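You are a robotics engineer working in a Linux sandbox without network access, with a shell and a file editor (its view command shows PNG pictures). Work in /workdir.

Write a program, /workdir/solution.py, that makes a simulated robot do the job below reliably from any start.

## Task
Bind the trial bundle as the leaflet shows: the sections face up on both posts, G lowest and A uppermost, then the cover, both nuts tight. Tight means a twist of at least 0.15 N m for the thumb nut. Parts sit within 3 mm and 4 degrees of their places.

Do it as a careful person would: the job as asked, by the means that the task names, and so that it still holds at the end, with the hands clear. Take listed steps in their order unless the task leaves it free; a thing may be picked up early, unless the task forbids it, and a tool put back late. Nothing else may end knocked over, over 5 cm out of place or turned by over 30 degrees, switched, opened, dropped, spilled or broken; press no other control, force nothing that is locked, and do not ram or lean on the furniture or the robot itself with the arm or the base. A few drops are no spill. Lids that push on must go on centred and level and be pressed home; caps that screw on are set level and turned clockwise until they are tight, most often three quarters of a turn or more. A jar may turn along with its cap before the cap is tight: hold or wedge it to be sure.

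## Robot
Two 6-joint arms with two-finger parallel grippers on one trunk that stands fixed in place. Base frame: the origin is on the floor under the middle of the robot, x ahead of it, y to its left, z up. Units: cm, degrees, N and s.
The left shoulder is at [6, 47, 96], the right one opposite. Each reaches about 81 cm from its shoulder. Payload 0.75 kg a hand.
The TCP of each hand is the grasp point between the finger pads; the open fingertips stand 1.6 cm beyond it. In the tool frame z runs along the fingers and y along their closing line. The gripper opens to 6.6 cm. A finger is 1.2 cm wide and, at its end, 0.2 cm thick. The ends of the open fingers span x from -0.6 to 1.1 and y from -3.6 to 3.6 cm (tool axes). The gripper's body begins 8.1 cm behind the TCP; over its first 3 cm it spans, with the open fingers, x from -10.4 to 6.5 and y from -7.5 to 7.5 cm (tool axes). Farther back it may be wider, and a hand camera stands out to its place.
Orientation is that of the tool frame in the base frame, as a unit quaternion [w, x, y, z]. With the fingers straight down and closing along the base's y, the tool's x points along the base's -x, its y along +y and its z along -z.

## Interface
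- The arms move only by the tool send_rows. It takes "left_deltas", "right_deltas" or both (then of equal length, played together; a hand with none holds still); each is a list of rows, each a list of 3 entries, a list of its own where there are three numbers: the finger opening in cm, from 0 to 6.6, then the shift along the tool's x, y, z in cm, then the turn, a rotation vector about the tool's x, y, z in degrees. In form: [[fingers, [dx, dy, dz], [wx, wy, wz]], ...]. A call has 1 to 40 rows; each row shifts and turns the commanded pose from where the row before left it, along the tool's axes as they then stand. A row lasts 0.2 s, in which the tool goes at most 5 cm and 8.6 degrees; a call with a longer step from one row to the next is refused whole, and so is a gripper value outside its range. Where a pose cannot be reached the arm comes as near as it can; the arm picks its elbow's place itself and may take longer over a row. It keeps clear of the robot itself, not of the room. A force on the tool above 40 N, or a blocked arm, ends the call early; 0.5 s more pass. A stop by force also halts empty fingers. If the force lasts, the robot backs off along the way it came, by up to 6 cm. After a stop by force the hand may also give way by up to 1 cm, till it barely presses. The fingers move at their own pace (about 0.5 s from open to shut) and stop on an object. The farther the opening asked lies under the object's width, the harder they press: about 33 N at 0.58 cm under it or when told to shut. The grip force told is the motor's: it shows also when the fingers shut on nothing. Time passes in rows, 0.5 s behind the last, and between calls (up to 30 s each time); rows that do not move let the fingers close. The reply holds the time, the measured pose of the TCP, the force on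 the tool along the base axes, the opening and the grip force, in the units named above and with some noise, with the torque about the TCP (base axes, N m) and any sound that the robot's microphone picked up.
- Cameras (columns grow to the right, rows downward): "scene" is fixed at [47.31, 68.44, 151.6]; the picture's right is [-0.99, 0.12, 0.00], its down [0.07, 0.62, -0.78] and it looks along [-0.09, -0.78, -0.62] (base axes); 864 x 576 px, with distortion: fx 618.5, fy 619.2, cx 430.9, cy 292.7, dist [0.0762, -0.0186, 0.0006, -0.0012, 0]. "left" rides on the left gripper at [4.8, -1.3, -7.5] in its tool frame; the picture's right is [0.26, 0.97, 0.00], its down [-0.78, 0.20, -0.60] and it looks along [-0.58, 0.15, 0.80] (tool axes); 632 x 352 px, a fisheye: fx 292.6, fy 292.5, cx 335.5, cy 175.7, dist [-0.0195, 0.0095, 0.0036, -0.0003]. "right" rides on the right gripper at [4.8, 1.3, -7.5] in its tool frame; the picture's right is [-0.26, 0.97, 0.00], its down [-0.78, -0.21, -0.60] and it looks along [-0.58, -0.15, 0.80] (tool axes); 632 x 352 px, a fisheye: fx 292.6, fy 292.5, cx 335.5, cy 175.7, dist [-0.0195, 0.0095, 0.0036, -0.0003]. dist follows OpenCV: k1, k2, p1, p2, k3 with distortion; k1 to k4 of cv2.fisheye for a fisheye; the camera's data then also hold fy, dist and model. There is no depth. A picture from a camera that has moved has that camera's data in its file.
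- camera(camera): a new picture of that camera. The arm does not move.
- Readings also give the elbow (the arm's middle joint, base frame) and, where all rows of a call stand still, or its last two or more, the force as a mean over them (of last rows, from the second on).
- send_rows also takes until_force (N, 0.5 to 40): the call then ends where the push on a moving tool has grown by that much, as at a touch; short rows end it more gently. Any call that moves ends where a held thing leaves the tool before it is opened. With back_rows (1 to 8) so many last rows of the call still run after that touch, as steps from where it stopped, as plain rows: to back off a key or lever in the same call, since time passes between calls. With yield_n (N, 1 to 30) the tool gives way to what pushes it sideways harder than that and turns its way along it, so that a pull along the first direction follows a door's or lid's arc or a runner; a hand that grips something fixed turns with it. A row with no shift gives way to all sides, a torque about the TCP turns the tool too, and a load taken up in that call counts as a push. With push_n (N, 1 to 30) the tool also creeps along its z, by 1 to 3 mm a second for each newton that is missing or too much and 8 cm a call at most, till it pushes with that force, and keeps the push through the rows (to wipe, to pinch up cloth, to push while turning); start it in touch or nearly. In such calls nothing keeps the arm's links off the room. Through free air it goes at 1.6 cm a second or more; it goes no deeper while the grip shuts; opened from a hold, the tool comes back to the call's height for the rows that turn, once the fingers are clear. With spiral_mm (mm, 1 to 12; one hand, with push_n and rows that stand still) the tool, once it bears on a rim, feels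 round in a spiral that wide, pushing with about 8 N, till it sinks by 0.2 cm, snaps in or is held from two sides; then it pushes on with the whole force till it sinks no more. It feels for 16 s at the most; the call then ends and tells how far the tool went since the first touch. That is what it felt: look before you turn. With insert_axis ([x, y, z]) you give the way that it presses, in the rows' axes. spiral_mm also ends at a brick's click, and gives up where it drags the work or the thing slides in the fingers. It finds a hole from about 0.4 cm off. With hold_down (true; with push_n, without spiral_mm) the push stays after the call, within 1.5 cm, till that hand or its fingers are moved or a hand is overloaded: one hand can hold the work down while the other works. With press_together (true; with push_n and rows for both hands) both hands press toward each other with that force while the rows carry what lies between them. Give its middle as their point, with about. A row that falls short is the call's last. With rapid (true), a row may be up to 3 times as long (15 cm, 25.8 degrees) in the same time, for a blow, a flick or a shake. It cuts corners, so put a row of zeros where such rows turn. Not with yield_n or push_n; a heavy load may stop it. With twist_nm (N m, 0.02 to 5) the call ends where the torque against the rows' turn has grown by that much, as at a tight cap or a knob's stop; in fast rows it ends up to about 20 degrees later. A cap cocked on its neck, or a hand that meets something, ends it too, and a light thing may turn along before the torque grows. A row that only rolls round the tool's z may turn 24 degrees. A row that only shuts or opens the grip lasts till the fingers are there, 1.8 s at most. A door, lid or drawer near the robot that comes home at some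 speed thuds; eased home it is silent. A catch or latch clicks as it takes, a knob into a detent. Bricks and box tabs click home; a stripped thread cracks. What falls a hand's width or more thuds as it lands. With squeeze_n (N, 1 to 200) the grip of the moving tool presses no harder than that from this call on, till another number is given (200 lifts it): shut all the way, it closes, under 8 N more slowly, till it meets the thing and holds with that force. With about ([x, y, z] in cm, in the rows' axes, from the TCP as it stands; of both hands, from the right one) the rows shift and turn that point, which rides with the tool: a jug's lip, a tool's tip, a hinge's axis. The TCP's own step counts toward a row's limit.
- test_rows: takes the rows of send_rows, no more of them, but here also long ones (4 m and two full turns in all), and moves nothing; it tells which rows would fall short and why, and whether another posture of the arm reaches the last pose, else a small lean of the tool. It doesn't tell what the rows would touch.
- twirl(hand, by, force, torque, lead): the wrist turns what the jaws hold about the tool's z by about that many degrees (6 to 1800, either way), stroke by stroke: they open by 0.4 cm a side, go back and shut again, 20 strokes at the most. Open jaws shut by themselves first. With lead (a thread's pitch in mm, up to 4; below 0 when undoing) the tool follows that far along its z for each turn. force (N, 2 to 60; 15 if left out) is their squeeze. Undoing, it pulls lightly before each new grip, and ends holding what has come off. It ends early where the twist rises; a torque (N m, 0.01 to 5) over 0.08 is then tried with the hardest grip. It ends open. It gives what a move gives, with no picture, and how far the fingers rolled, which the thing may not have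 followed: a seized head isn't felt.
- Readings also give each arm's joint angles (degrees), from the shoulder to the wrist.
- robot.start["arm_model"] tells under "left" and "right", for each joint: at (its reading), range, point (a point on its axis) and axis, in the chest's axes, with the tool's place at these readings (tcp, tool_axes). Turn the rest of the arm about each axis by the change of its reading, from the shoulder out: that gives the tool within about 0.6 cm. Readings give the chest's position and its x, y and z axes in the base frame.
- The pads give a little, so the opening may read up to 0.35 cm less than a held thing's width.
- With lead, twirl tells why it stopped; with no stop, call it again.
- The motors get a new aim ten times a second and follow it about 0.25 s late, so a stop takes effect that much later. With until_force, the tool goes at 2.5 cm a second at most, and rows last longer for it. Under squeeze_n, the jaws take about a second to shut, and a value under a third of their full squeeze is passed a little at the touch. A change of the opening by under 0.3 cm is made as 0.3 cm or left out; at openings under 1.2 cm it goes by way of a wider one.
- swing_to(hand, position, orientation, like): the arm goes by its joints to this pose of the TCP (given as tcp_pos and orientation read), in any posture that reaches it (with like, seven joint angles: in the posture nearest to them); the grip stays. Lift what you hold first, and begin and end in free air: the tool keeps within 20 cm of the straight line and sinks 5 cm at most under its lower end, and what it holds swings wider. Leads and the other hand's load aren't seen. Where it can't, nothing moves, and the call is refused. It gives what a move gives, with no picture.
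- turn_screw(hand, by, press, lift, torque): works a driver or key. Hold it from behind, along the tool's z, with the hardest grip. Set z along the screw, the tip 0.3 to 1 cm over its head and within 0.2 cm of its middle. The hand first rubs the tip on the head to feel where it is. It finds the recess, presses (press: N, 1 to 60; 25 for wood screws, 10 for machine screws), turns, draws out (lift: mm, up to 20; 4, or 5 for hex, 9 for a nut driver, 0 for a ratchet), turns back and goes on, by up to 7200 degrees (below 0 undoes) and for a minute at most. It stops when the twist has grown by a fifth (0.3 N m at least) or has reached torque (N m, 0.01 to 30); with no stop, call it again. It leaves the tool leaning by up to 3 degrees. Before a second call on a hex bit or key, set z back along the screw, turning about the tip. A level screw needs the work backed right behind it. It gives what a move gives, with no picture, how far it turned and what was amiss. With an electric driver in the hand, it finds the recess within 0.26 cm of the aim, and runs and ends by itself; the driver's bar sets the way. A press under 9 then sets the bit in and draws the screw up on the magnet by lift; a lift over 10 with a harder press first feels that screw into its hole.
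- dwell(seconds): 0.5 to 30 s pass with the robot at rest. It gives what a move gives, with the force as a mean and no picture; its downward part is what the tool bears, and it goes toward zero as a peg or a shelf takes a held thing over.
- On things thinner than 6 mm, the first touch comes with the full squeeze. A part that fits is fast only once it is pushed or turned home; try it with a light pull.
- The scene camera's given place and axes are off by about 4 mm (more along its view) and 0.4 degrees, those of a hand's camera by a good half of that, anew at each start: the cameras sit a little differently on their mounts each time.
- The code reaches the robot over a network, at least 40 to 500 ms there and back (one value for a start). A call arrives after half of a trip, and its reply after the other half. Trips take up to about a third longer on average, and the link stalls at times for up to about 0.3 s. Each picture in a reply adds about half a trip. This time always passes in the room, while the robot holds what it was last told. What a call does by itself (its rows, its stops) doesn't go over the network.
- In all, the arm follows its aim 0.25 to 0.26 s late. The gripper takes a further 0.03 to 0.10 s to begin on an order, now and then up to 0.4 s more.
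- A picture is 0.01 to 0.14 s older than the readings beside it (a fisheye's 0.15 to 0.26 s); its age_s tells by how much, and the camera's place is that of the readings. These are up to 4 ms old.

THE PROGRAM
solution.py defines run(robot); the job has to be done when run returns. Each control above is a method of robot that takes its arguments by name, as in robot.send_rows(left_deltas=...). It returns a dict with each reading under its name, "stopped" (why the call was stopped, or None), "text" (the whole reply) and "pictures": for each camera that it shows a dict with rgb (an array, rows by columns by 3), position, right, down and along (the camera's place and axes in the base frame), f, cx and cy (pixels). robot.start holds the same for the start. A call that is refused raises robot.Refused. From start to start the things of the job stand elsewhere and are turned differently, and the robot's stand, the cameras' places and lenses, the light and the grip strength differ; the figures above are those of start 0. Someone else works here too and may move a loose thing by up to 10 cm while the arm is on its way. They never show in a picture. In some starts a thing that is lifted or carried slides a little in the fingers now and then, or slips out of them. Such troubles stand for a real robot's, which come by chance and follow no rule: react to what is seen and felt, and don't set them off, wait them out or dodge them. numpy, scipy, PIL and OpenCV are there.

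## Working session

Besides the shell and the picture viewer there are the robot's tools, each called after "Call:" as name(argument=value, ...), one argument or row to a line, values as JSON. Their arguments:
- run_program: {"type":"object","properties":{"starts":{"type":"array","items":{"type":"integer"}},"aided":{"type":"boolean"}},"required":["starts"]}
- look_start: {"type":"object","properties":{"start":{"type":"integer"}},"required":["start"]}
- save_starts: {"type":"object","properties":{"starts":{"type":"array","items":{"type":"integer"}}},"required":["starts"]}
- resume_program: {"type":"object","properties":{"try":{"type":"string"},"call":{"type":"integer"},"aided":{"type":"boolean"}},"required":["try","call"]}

Start 0 reads:
clock: 0.0
left_tcp_pos: [36.9, 25.73, 103.64]
left_orientation: [-0.005, 0.0, 1.0, 0.002]
left_wrist_force: [0.4, -0.4, -0.2]
left_torque: [0.02, 0.02, 0.02]
left_gripper_width: 6.6
left_grasp_force: 0.1
left_joint angles: [34.6, 3.6, 0.0, 90.2, 0.1, 86.9, 34.5]
left_elbow: [12.4, 42.61, 125.59]
right_tcp_pos: [35.41, -68.57, 105.4]
right_orientation: [-0.016, 0.0, 1.0, 0.01]
right_wrist_force: [-0.6, -0.4, 0.1]
right_torque: [-0.01, -0.03, 0.0]
right_gripper_width: 6.6
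right_grasp_force: 0.1
right_joint angles: [-36.2, 2.4, 0.0, 88.3, -0.1, 91.4, -36.2]
right_elbow: [11.8, -51.3, 125.71]
chest position: [-0.01, 0.0, 96.01]
chest axes: [[1.0, 0.0, 0.0], [0.0, 1.0, 0.0], [0.0, 0.0, 1.0]]
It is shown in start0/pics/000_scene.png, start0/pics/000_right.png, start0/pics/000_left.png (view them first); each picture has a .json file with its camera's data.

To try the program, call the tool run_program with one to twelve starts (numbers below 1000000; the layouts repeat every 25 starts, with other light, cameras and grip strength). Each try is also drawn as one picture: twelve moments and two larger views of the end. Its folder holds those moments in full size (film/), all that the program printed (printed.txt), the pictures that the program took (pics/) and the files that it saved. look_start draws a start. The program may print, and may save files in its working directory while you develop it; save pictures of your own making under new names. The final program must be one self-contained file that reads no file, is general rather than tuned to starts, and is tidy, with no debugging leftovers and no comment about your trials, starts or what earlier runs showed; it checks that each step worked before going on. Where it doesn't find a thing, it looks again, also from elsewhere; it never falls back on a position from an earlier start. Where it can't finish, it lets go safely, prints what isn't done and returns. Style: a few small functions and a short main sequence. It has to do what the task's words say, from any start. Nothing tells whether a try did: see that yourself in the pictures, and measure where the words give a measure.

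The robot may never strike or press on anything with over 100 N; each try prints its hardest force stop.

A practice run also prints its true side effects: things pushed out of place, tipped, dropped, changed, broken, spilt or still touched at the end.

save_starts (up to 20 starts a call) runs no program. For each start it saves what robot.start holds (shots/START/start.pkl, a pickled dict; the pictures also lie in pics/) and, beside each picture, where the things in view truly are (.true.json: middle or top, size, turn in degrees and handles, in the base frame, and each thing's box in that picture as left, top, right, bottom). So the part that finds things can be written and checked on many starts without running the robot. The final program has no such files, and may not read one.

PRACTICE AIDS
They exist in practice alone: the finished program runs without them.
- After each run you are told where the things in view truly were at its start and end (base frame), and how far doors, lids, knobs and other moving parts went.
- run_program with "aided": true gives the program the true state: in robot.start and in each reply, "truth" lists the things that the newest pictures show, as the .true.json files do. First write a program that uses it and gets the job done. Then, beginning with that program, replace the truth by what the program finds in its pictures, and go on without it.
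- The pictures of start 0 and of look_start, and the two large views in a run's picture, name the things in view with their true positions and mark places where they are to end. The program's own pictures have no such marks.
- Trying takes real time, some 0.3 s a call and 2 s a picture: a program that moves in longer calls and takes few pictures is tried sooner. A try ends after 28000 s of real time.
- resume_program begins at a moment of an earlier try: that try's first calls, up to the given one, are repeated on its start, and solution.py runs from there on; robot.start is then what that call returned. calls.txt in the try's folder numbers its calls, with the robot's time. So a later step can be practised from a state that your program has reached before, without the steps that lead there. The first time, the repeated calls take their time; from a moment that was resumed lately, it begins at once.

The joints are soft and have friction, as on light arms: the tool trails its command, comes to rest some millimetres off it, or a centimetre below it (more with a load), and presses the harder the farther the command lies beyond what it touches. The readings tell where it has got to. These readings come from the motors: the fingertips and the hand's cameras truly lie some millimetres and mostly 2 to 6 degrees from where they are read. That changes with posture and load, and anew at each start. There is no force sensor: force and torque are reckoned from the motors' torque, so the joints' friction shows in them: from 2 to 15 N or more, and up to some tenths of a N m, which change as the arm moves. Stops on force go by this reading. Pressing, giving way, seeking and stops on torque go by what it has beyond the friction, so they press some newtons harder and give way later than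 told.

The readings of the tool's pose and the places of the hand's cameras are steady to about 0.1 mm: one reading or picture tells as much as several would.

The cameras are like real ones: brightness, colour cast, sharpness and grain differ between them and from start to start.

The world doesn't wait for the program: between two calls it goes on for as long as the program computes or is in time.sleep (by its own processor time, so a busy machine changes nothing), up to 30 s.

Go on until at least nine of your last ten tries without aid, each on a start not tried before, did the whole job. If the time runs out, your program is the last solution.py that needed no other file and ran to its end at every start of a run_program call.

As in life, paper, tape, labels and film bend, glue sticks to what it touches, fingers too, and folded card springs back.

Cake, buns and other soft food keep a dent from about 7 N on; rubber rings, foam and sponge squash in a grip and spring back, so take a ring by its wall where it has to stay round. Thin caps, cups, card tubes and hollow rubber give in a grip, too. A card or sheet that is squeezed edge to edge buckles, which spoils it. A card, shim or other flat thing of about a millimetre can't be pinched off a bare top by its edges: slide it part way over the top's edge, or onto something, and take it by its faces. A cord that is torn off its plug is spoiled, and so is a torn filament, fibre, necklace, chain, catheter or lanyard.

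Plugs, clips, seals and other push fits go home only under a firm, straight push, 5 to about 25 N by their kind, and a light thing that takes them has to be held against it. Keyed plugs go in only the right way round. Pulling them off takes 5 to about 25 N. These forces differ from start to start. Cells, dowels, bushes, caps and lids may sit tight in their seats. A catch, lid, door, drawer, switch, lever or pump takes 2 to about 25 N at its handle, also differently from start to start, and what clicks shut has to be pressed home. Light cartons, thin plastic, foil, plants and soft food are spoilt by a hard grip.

```bash
cd /workdir && ls -laR . | head -50 && cat start0/pics/*.json; nproc; free -g; python3 --version
```

```text
.:
total 16
drwxr-xr-x  4 agent agent 4096 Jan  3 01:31 .
drwxr-xr-x 22 root  root  4096 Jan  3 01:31 ..
drwxr-xr-x  2 agent agent 4096 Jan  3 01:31 pics
drwxr-xr-x  3 agent agent 4096 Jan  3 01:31 start0

./pics:
total 8
drwxr-xr-x 2 agent agent 4096 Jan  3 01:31 .
drwxr-xr-x 4 agent agent 4096 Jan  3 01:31 ..

./start0:
total 12
drwxr-xr-x 3 agent agent 4096 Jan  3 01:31 .
drwxr-xr-x 4 agent agent 4096 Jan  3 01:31 ..
drwxr-xr-x 2 agent agent 4096 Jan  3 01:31 pics

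./start0/pics:
total 1292
drwxr-xr-x 2 agent agent   4096 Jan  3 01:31 .
drwxr-xr-x 3 agent agent   4096 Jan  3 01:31 ..
-rw-r--r-- 1 agent agent    272 Jan  1  1970 000_left.json
-rw-r--r-- 1 agent agent 348849 Jan  1  1970 000_left.png
-rw-r--r-- 1 agent agent    274 Jan  1  1970 000_right.json
-rw-r--r-- 1 agent agent 316749 Jan  1  1970 000_right.png
-rw-r--r-- 1 agent agent    274 Jan  1  1970 000_scene.json
-rw-r--r-- 1 agent agent 628160 Jan  1  1970 000_scene.png
{"position": [32.12, 24.23, 111.21], "right": [-0.2554, 0.9668, 0.0072], "down": [0.7817, 0.2021, 0.5899], "along": [0.569, 0.1562, -0.8074], "f": 292.6, "cx": 335.5, "cy": 175.7, "fy": 292.5, "dist": [-0.0195, 0.0095, 0.0036, -0.0003], "model": "fisheye", "age_s": 0.169}{"position": [30.92, -67.38, 113.09], "right": [0.2572, 0.9663, 0.0104], "down": [0.7933, -0.2173, 0.5687], "along": [0.5517, -0.138, -0.8225], "f": 292.6, "cx": 335.5, "cy": 175.7, "fy": 292.5, "dist": [-0.0195, 0.0095, 0.0036, -0.0003], "model": "fisheye", "age_s": 0.226}{"position": [47.31, 68.44, 151.6], "right": [-0.9932, 0.1166, 0.0], "down": [0.0724, 0.6163, -0.7842], "along": [-0.0914, -0.7788, -0.6206], "f": 618.5, "cx": 430.9, "cy": 292.7, "fy": 619.2, "dist": [0.0762, -0.0186, 0.0006, -0.0012, 0], "model": "radial", "age_s": 0.034}2
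               total        used        free      shared  buff/cache   available
Mem:               3           0           3           0           0           3
Swap:              0           0           0
Python 3.13.15
```

View /workdir/start0/pics/000_scene.png

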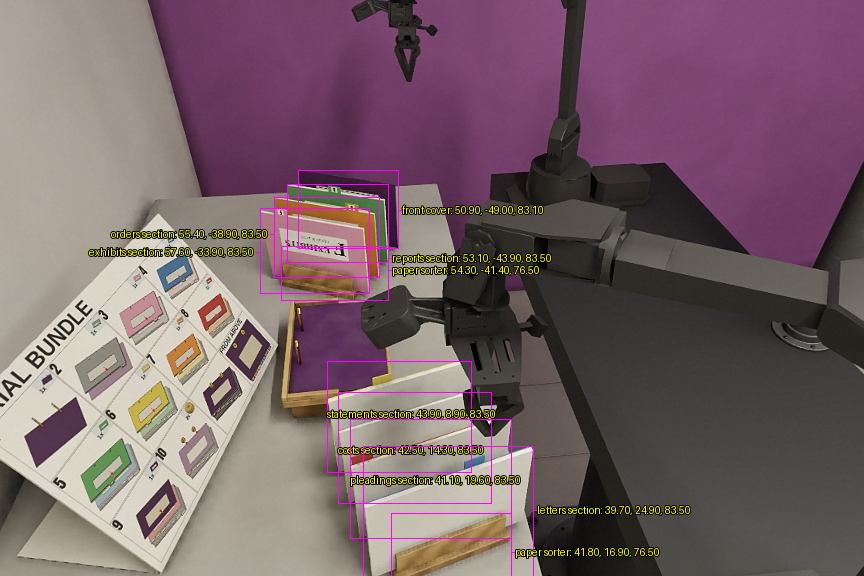

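View /workdir/start0/pics/000_right.png

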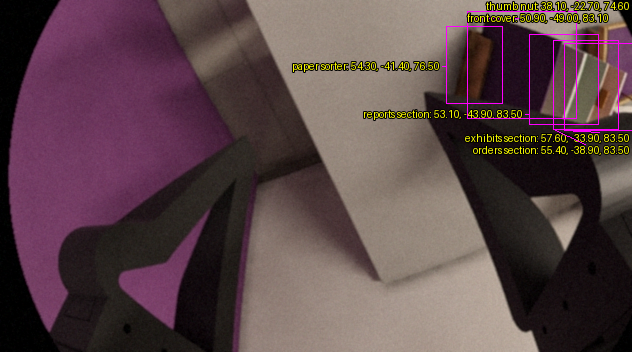

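View /workdir/start0/pics/000_left.png

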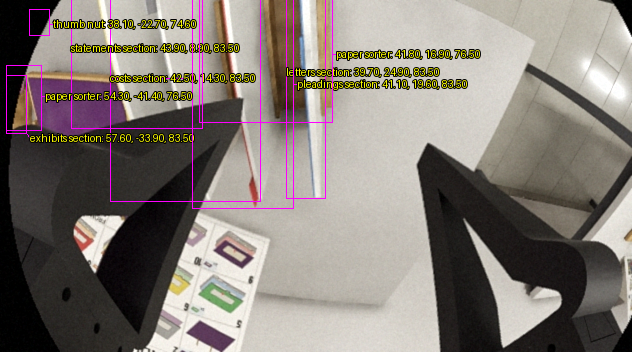

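Call:
save_starts(
  starts=[0,1,2,3,4,5,6,7,8,9,10,11,12,13,14,15,16,17,18,19],
)

```text
shots/0: start.pkl, pics/000_scene.true.json, pics/000_right.true.json, pics/000_left.true.json
shots/1: start.pkl, pics/000_scene.true.json, pics/000_right.true.json, pics/000_left.true.json
shots/2: start.pkl, pics/000_scene.true.json, pics/000_right.true.json, pics/000_left.true.json
shots/3: start.pkl, pics/000_scene.true.json, pics/000_right.true.json, pics/000_left.true.json
shots/4: start.pkl, pics/000_scene.true.json, pics/000_right.true.json, pics/000_left.true.json
shots/5: start.pkl, pics/000_scene.true.json, pics/000_right.true.json, pics/000_left.true.json
shots/6: start.pkl, pics/000_scene.true.json, pics/000_right.true.json, pics/000_left.true.json
shots/7: start.pkl, pics/000_scene.true.json, pics/000_right.true.json, pics/000_left.true.json
shots/8: start.pkl, pics/000_scene.true.json, pics/000_right.true.json, pics/000_left.true.json
shots/9: start.pkl, pics/000_scene.true.json, pics/000_right.true.json, pics/000_left.true.json
shots/10: start.pkl, pics/000_scene.true.json, pics/000_right.true.json, pics/000_left.true.json
shots/11: start.pkl, pics/000_scene.true.json, pics/000_right.true.json, pics/000_left.true.json
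shots/12: start.pkl, pics/000_scene.true.json, pics/000_right.true.json, pics/000_left.true.json
shots/13: start.pkl, pics/000_scene.true.json, pics/000_right.true.json, pics/000_left.true.json
shots/14: start.pkl, pics/000_scene.true.json, pics/000_right.true.json, pics/000_left.true.json
shots/15: start.pkl, pics/000_scene.true.json, pics/000_right.true.json, pics/000_left.true.json
shots/16: start.pkl, pics/000_scene.true.json, pics/000_right.true.json, pics/000_left.true.json
shots/17: start.pkl, pics/000_scene.true.json, pics/000_right.true.json, pics/000_left.true.json
shots/18: start.pkl, pics/000_scene.true.json, pics/000_right.true.json, pics/000_left.true.json
shots/19: start.pkl, pics/000_scene.true.json, pics/000_right.true.json, pics/000_left.true.json
```

Call:
look_start(
  start=1,
)

```text
clock: 0.0
left_tcp_pos: [33.47, 11.54, 100.58]
left_orientation: [-0.004, 0.001, 1.0, 0.005]
left_wrist_force: [0.8, 0.0, -0.4]
left_torque: [0.01, -0.03, 0.03]
left_gripper_width: 6.59
left_grasp_force: 0.1
left_joint angles: [52.2, 18.6, 0.0, 75.2, 0.1, 87.0, 52.1]
left_elbow: [15.29, 35.0, 122.49]
right_tcp_pos: [37.01, -19.46, 100.7]
right_orientation: [-0.004, -0.001, 1.0, -0.004]
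right_wrist_force: [-1.0, -0.5, 0.3]
right_torque: [0.03, 0.0, -0.03]
right_gripper_width: 6.59
right_grasp_force: 0.1
right_joint angles: [41.6, 11.7, 0.0, 85.0, 0.0, 84.1, 41.5]
right_elbow: [14.91, -39.09, 124.2]
chest position: [0.0, -0.02, 96.0]
chest axes: [[1.0, 0.0, 0.0], [0.0, 1.0, 0.0], [0.0, 0.0, 1.0]]
pictures: runs/002_start1/pics/000_scene.png, runs/002_start1/pics/000_right.png, runs/002_start1/pics/000_left.png
```

```bash
cd /workdir && ls -R shots/0 runs; cat shots/0/pics/000_scene.true.json; echo; cat shots/0/pics/000_left.true.json; echo; python3 -c "
import pickle
d=pickle.load(open('shots/0/start.pkl','rb'))
for k,v in d.items():
    if k!='pictures': print(k, v)
print({c:{k:(v if k!='rgb' else v.shape) for k,v in p.items()} for c,p in d['pictures'].items()})
"
```

```text
runs:
002_start1

runs/002_start1:
pics

runs/002_start1/pics:
000_left.json
000_left.png
000_right.json
000_right.png
000_scene.json
000_scene.png

shots/0:
pics
start.pkl

shots/0/pics:
000_left.json
000_left.png
000_left.true.json
000_right.json
000_right.png
000_right.true.json
000_scene.json
000_scene.png
000_scene.true.json
{"time_s": 0.0, "things": [{"name": "costs section", "centre": [42.5, 14.3, 83.5], "size": [21.0, 16.2, 0.4], "yaw": -165.0, "tilt": 90, "foot_top_z": [75.4, 91.6], "box": [338, 392, 491, 503]}, {"name": "exhibits section", "centre": [57.6, -33.9, 83.5], "size": [21.0, 16.2, 0.6], "yaw": -24.0, "tilt": 90, "foot_top_z": [75.4, 91.6], "box": [260, 208, 369, 293]}, {"name": "letters section", "centre": [39.7, 24.9, 83.5], "size": [21.0, 16.2, 0.6], "yaw": -165.0, "tilt": 90, "foot_top_z": [75.4, 91.6], "box": [363, 446, 533, 577]}, {"name": "reports section", "centre": [53.1, -43.9, 83.5], "size": [21.0, 16.2, 0.6], "yaw": -24.0, "tilt": 90, "foot_top_z":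 [75.4, 91.6], "box": [287, 184, 388, 262]}, {"name": "statements section", "centre": [43.9, 8.9, 83.5], "size": [21.0, 16.2, 0.7], "yaw": -165.0, "tilt": 90, "foot_top_z": [75.4, 91.6], "box": [327, 361, 471, 472]}, {"name": "orders section", "centre": [55.4, -38.9, 83.5], "size": [21.0, 16.2, 0.4], "yaw": -24.0, "tilt": 90, "foot_top_z": [75.4, 91.6], "box": [274, 197, 379, 277]}, {"name": "pleadings section", "centre": [41.1, 19.6, 83.5], "size": [21.0, 16.2, 0.5], "yaw": -165.0, "tilt": 90, "foot_top_z": [75.4, 91.6], "box": [350, 419, 511, 538]}, {"name": "front cover", "centre": [50.9, -49.0, 83.1], "size": [21.6, 15.4, 0.2], "yaw": -24.0, "tilt": 90, "foot_top_z": [75.4, 90.8], "box": [298, 170, 398, 248]}, {"name": "thumb nut", "centre": [38.1, -22.7, 74.6], "size": [2.3, 2.3, 1.3], "yaw": 101.0, "tilt": 0, "foot_top_z": [74.0, 75.3]}, {"name": "paper sorter", "centre": [41.8, 16.9, 76.5], "size": [20.0, 16.0, 5.0], "yaw": -75.0, "tilt": 0, "foot_top_z": [74.0, 79.0], "box": [391, 513, 511, 586]}, {"name": "paper sorter", "centre": [54.3, -41.4, 76.5], "size": [20.0, 16.0, 5.0], "yaw": -114.0, "tilt": 0, "foot_top_z": [74.0, 79.0], "box": [281, 246, 388, 300]}]}
{"time_s": 0.0, "things": [{"name": "costs section", "centre": [42.5, 14.3, 83.5], "size": [21.0, 16.2, 0.4], "yaw": -165.0, "tilt": 90, "foot_top_z": [75.4, 91.6], "box": [110, -46, 260, 201]}, {"name": "exhibits section", "centre": [57.6, -33.9, 83.5], "size": [21.0, 16.2, 0.6], "yaw": -24.0, "tilt": 90, "foot_top_z": [75.4, 91.6], "box": [6, 75, 26, 133]}, {"name": "letters section", "centre": [39.7, 24.9, 83.5], "size": [21.0, 16.2, 0.6], "yaw": -165.0, "tilt": 90, "foot_top_z": [75.4, 91.6], "box": [286, -52, 325, 198]}, {"name": "reports section", "centre": [53.1, -43.9, 83.5], "size": [21.0, 16.2,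 0.6], "yaw": -24.0, "tilt": 90, "foot_top_z": [75.4, 91.6]}, {"name": "statements section", "centre": [43.9, 8.9, 83.5], "size": [21.0, 16.2, 0.7], "yaw": -165.0, "tilt": 90, "foot_top_z": [75.4, 91.6], "box": [71, -35, 202, 128]}, {"name": "orders section", "centre": [55.4, -38.9, 83.5], "size": [21.0, 16.2, 0.4], "yaw": -24.0, "tilt": 90, "foot_top_z": [75.4, 91.6]}, {"name": "pleadings section", "centre": [41.1, 19.6, 83.5], "size": [21.0, 16.2, 0.5], "yaw": -165.0, "tilt": 90, "foot_top_z": [75.4, 91.6], "box": [192, -50, 293, 208]}, {"name": "front cover", "centre": [50.9, -49.0, 83.1], "size": [21.6, 15.4, 0.2], "yaw": -24.0, "tilt": 90, "foot_top_z": [75.4, 90.8]}, {"name": "thumb nut", "centre": [38.1, -22.7, 74.6], "size": [2.3, 2.3, 1.3], "yaw": 101.0, "tilt": 0, "foot_top_z": [74.0, 75.3], "box": [29, 9, 49, 35]}, {"name": "paper sorter", "centre": [41.8, 16.9, 76.5], "size": [20.0, 16.0, 5.0], "yaw": -75.0, "tilt": 0, "foot_top_z": [74.0, 79.0], "box": [199, -16, 332, 122]}, {"name": "paper sorter", "centre": [54.3, -41.4, 76.5], "size": [20.0, 16.0, 5.0], "yaw": -114.0, "tilt": 0, "foot_top_z": [74.0, 79.0], "box": [6, 65, 41, 130]}]}
stopped None
text clock: 0.0
left_tcp_pos: [36.9, 25.73, 103.64]
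left_orientation: [-0.005, 0.0, 1.0, 0.002]
left_wrist_force: [0.4, -0.4, -0.2]
left_torque: [0.02, 0.02, 0.02]
left_gripper_width: 6.6
left_grasp_force: 0.1
left_joint angles: [34.6, 3.6, 0.0, 90.2, 0.1, 86.9, 34.5]
left_elbow: [12.4, 42.61, 125.59]
right_tcp_pos: [35.41, -68.57, 105.4]
right_orientation: [-0.016, 0.0, 1.0, 0.01]
right_wrist_force: [-0.6, -0.4, 0.1]
right_torque: [-0.01, -0.03, 0.0]
right_gripper_width: 6.6
right_grasp_force: 0.1
right_joint angles: [-36.2, 2.4, 0.0, 88.3, -0.1, 91.4, -36.2]
right_elbow: [11.8, -51.3, 125.71]
chest position: [-0.01, 0.0, 96.01]
chest axes: [[1.0, 0.0, 0.0], [0.0, 1.0, 0.0], [0.0, 0.0, 1.0]]
clock 0.0
left_tcp_pos [36.9, 25.73, 103.64]
left_orientation [-0.005, 0.0, 1.0, 0.002]
left_wrist_force [0.4, -0.4, -0.2]
left_torque [0.02, 0.02, 0.02]
left_gripper_width 6.6
left_grasp_force 0.1
left_joint angles [34.6, 3.6, 0.0, 90.2, 0.1, 86.9, 34.5]
left_elbow [12.4, 42.61, 125.59]
right_tcp_pos [35.41, -68.57, 105.4]
right_orientation [-0.016, 0.0, 1.0, 0.01]
right_wrist_force [-0.6, -0.4, 0.1]
right_torque [-0.01, -0.03, 0.0]
right_gripper_width 6.6
right_grasp_force 0.1
right_joint angles [-36.2, 2.4, 0.0, 88.3, -0.1, 91.4, -36.2]
right_elbow [11.8, -51.3, 125.71]
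chest position [-0.01, 0.0, 96.01]
chest axes [[1.0, 0.0, 0.0], [0.0, 1.0, 0.0], [0.0, 0.0, 1.0]]
arm_model {'left': {'at': [34.55, 3.57, 0.0, 90.21, 0.06, 86.91, 34.47], 'range': [[-175.0, 175.0], [-104.0, 70.0], [0.0, 0.0], [2.0, 178.0], [-175.0, 175.0], [-105.0, 126.0], [-175.0, 175.0]], 'point': [[6.0, 47.0, -4.8], [6.0, 47.0, 0.0], [6.0, 47.0, 0.0], [12.43, 42.57, 29.57], [28.87, 31.25, 28.25], [37.09, 25.59, 27.59], [36.98, 25.65, 17.12]], 'axis': [[0.0, 0.0, -1.0], [0.5672, 0.8236, 0.0], [0.0, 0.0, 0.0], [0.5672, 0.8236, 0.0], [-0.8218, 0.5659, 0.066], [0.5671, 0.8237, -0.0011], [0.0105, -0.0059, 0.9999]], 'slides': [False, False, False, False, False, False, False], 'tcp': [36.89, 25.71, 7.62], 'tool_axes': [[-1.0, 0.0005, 0.0097], [0.0005, 1.0, 0.0059], [-0.0097, 0.0059, -0.9999]]}, 'right': {'at': [-36.18, 2.39, 0.0, 88.29, -0.15, 91.44, -36.19], 'range': [[-175.0, 175.0], [-104.0, 70.0], [0.0, 0.0], [2.0, 178.0], [-175.0, 175.0], [-105.0, 126.0], [-175.0, 175.0]], 'point': [[6.0, -47.0, -4.81], [6.0, -47.0, 0.0], [6.0, -47.0, 0.0], [11.81, -51.25, 29.73], [27.96, -63.05, 29.49], [36.03, -68.96, 29.37], [35.7, -68.75, 18.9]], 'axis': [[0.0, 0.0, 1.0], [0.5903, 0.8072, 0.0], [0.0, 0.0, 0.0], [0.5903, 0.8072, 0.0], [0.8072, -0.5902, -0.0119], [0.5902, 0.8072, -0.0025], [-0.0314, 0.0198, -0.9993]], 'slides': [False, False, False, False, False, False, False], 'tcp': [35.41, -68.56, 9.41], 'tool_axes': [[-0.9995, 0.0003, 0.0306], [0.0009, 0.9998, 0.0198], [-0.0306, 0.0198, -0.9993]]}}
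{'scene': {'position': array([ 47.31,  68.44, 151.6 ]), 'right': array([-0.9932,  0.1166,  0.    ]), 'down': array([ 0.0724,  0.6163, -0.7842]), 'along': array([-0.0914, -0.7788, -0.6206]), 'f': 618.5, 'cx': 430.9, 'cy': 292.7, 'fy': 619.2, 'dist': array([ 0.0762, -0.0186,  0.0006, -0.0012,  0.    ]), 'model': 'radial', 'age_s': 0.034, 'rgb': (576, 864, 3)}, 'right': {'position': array([ 30.92, -67.38, 113.09]), 'right': array([0.2572, 0.9663, 0.0104]), 'down': array([ 0.7933, -0.2173,  0.5687]), 'along': array([ 0.5517, -0.138 , -0.8225]), 'f': 292.6, 'cx': 335.5, 'cy': 175.7, 'fy': 292.5, 'dist': array([-0.0195,  0.0095,  0.0036, -0.0003]), 'model': 'fisheye', 'age_s': 0.226, 'rgb': (352, 632, 3)}, 'left': {'position': array([ 32.12,  24.23, 111.21]), 'right': array([-0.2554,  0.9668,  0.0072]), 'down': array([0.7817, 0.2021, 0.5899]), 'along': array([ 0.569 ,  0.1562, -0.8074]), 'f': 292.6, 'cx': 335.5, 'cy': 175.7, 'fy': 292.5, 'dist': array([-0.0195,  0.0095,  0.0036, -0.0003]), 'model': 'fisheye', 'age_s': 0.169, 'rgb': (352, 632, 3)}}
```

View /workdir/runs/002_start1/pics/000_scene.png

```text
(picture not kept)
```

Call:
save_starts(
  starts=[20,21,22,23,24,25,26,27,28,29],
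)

```text
shots/20: start.pkl, pics/000_scene.true.json, pics/000_right.true.json, pics/000_left.true.json
shots/21: start.pkl, pics/000_scene.true.json, pics/000_right.true.json, pics/000_left.true.json
shots/22: start.pkl, pics/000_scene.true.json, pics/000_right.true.json, pics/000_left.true.json
shots/23: start.pkl, pics/000_scene.true.json, pics/000_right.true.json, pics/000_left.true.json
shots/24: start.pkl, pics/000_scene.true.json, pics/000_right.true.json, pics/000_left.true.json
shots/25: start.pkl, pics/000_scene.true.json, pics/000_right.true.json, pics/000_left.true.json
shots/26: start.pkl, pics/000_scene.true.json, pics/000_right.true.json, pics/000_left.true.json
shots/27: start.pkl, pics/000_scene.true.json, pics/000_right.true.json, pics/000_left.true.json
shots/28: start.pkl, pics/000_scene.true.json, pics/000_right.true.json, pics/000_left.true.json
shots/29: start.pkl, pics/000_scene.true.json, pics/000_right.true.json, pics/000_left.true.json
```

```bash
cd /workdir && mkdir -p dev view && cat > dev/sheet.py <<'EOF'
import pickle, numpy as np, cv2
for g in range(5):
    ims=[]
    for s in range(g*6,g*6+6):
        d=pickle.load(open(f'shots/{s}/start.pkl','rb'))
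        im=d['pictures']['scene']['rgb'][:,:,::-1].copy()
        cv2.putText(im,str(s),(10,40),0,1.4,(0,0,255),3)
        ims.append(im)
        print(s, d['pictures']['scene']['position'], d['pictures']['scene']['f'], im.shape, d['pictures']['left']['rgb'].shape, d['left_tcp_pos'], d['right_tcp_pos'], d['chest position'])
    rows=[np.hstack(ims[i:i+2]) for i in range(0,6,2)]
    cv2.imwrite(f'view/sheet{g}.png',np.vstack(rows))
EOF
python3 dev/sheet.py
```

```text
0 [ 47.31  68.44 151.6 ] 618.5 (576, 864, 3) (352, 632, 3) [36.9, 25.73, 103.64] [35.41, -68.57, 105.4] [-0.01, 0.0, 96.01]
1 [ 11.63 -41.67 183.53] 602.7 (576, 864, 3) (352, 632, 3) [33.47, 11.54, 100.58] [37.01, -19.46, 100.7] [0.0, -0.02, 96.0]
2 [ 16.3  -25.   183.13] 679.4 (576, 864, 3) (352, 632, 3) [30.49, 18.01, 112.18] [32.04, -15.08, 103.0] [0.0, -0.01, 96.0]
3 [ 22.24 -30.2  178.16] 605.1 (576, 864, 3) (352, 632, 3) [40.49, 20.96, 100.57] [28.26, -6.59, 108.26] [0.0, 0.0, 96.01]
4 [ 19.23 -33.05 185.03] 693.2 (576, 864, 3) (352, 632, 3) [32.67, 13.66, 100.6] [32.27, -72.06, 99.39] [0.0, 0.01, 95.99]
5 [ 29.74 -91.13 156.8 ] 499.4 (576, 864, 3) (352, 632, 3) [32.84, 13.17, 100.67] [31.58, -16.1, 109.86] [0.0, -0.01, 96.0]
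6 [  4.58 -45.69 215.59] 769.6 (576, 864, 3) (352, 632, 3) [34.09, 9.68, 102.72] [31.7, -15.72, 103.39] [-0.01, -0.0, 96.01]
7 [ 11.36 -23.97 178.39] 720.5 (576, 864, 3) (352, 632, 3) [34.67, 7.44, 103.58] [34.96, -22.95, 105.34] [-0.01, -0.0, 95.99]
8 [ 10.98   6.76 200.96] 735.7 (576, 864, 3) (352, 632, 3) [30.3, 73.96, 99.58] [33.26, -12.11, 102.59] [0.0, 0.01, 96.01]
9 [ 22.92 -30.24 181.61] 562.5 (576, 864, 3) (352, 632, 3) [36.93, 19.63, 104.04] [33.72, -10.87, 104.68] [0.0, -0.01, 96.01]
10 [  7.78 -28.88 179.52] 658.1 (576, 864, 3) (352, 632, 3) [36.94, 19.62, 100.63] [33.19, -12.32, 103.86] [0.01, -0.01, 96.01]
11 [ 12.9  -36.21 188.33] 662.5 (576, 864, 3) (352, 632, 3) [26.71, 11.38, 107.92] [31.82, -72.49, 99.46] [-0.02, 0.01, 96.0]
12 [ 10.17 -14.31 180.58] 702.3 (576, 864, 3) (352, 632, 3) [43.2, 25.34, 100.6] [33.55, -11.43, 105.18] [0.0, -0.01, 96.02]
13 [ 12.31   4.83 183.81] 646.1 (576, 864, 3) (352, 632, 3) [33.78, 31.94, 108.5] [38.1, -64.16, 103.92] [0.01, -0.0, 95.99]
14 [ 18.19 -13.28 179.67] 726.5 (576, 864, 3) (352, 632, 3) [31.45, 16.3, 110.37] [31.71, -15.76, 105.01] [-0.01, 0.01, 95.99]
15 [ 13.39 -17.51 180.15] 666.9 (576, 864, 3) (352, 632, 3) [37.59, 18.31, 100.66] [34.2, -9.04, 104.23] [0.0, -0.0, 96.01]
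16 [ -4.71 -39.44 212.4 ] 769.6 (576, 864, 3) (352, 632, 3) [33.21, 12.16, 100.6] [31.35, -16.5, 110.16] [-0.02, 0.01, 95.99]
17 [  8.44 -20.54 177.45] 727.3 (576, 864, 3) (352, 632, 3) [33.25, 12.32, 100.6] [31.48, -16.23, 104.49] [0.02, 0.01, 95.99]
18 [-33.68 -90.39 170.62] 769.6 (576, 864, 3) (352, 632, 3) [30.72, 17.59, 106.53] [34.43, -8.07, 100.47] [-0.01, -0.01, 95.98]
19 [ 27.58 -16.04 184.52] 602.4 (576, 864, 3) (352, 632, 3) [31.52, 16.16, 104.37] [32.7, -13.64, 105.27] [-0.0, -0.01, 96.0]
20 [ -2.84  42.24 157.06] 674.9 (576, 864, 3) (352, 632, 3) [40.73, 30.13, 106.63] [36.57, -66.47, 99.07] [0.0, 0.01, 96.01]
21 [  5.99 -31.3  214.84] 769.6 (576, 864, 3) (352, 632, 3) [32.12, 14.85, 100.7] [31.89, -15.49, 105.31] [0.01, 0.02, 96.0]
22 [  5.05 -14.31 209.59] 769.6 (576, 864, 3) (352, 632, 3) [30.85, 73.71, 107.08] [42.28, -75.97, 100.22] [-0.0, -0.01, 95.98]
23 [ 12.65 -27.97 189.88] 676.0 (576, 864, 3) (352, 632, 3) [35.44, 22.21, 106.18] [35.24, -68.59, 101.53] [-0.01, 0.0, 96.01]
24 [ 15.53  -8.18 177.05] 721.1 (576, 864, 3) (352, 632, 3) [33.18, 12.47, 103.41] [31.03, -17.12, 105.86] [-0.0, -0.0, 96.01]
25 [ 10.46 -22.76 192.8 ] 585.6 (576, 864, 3) (352, 632, 3) [34.76, 23.32, 106.0] [35.28, -68.46, 100.05] [0.01, -0.01, 95.99]
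26 [ 14.71 -44.92 183.75] 573.4 (576, 864, 3) (352, 632, 3) [33.38, 11.71, 100.61] [30.54, -17.96, 108.08] [-0.0, 0.01, 95.99]
27 [ 20.74 -35.08 182.74] 557.2 (576, 864, 3) (352, 632, 3) [26.46, 11.82, 109.43] [27.8, -8.19, 107.8] [0.01, -0.02, 96.0]
28 [ -3.51 -13.45 208.09] 769.6 (576, 864, 3) (352, 632, 3) [35.28, 22.5, 104.12] [33.29, -12.06, 100.61] [0.0, 0.01, 96.0]
29 [ 20.02 -38.08 184.71] 636.3 (576, 864, 3) (352, 632, 3) [32.52, 14.14, 105.1] [32.38, -72.19, 104.74] [-0.0, -0.0, 96.0]
```

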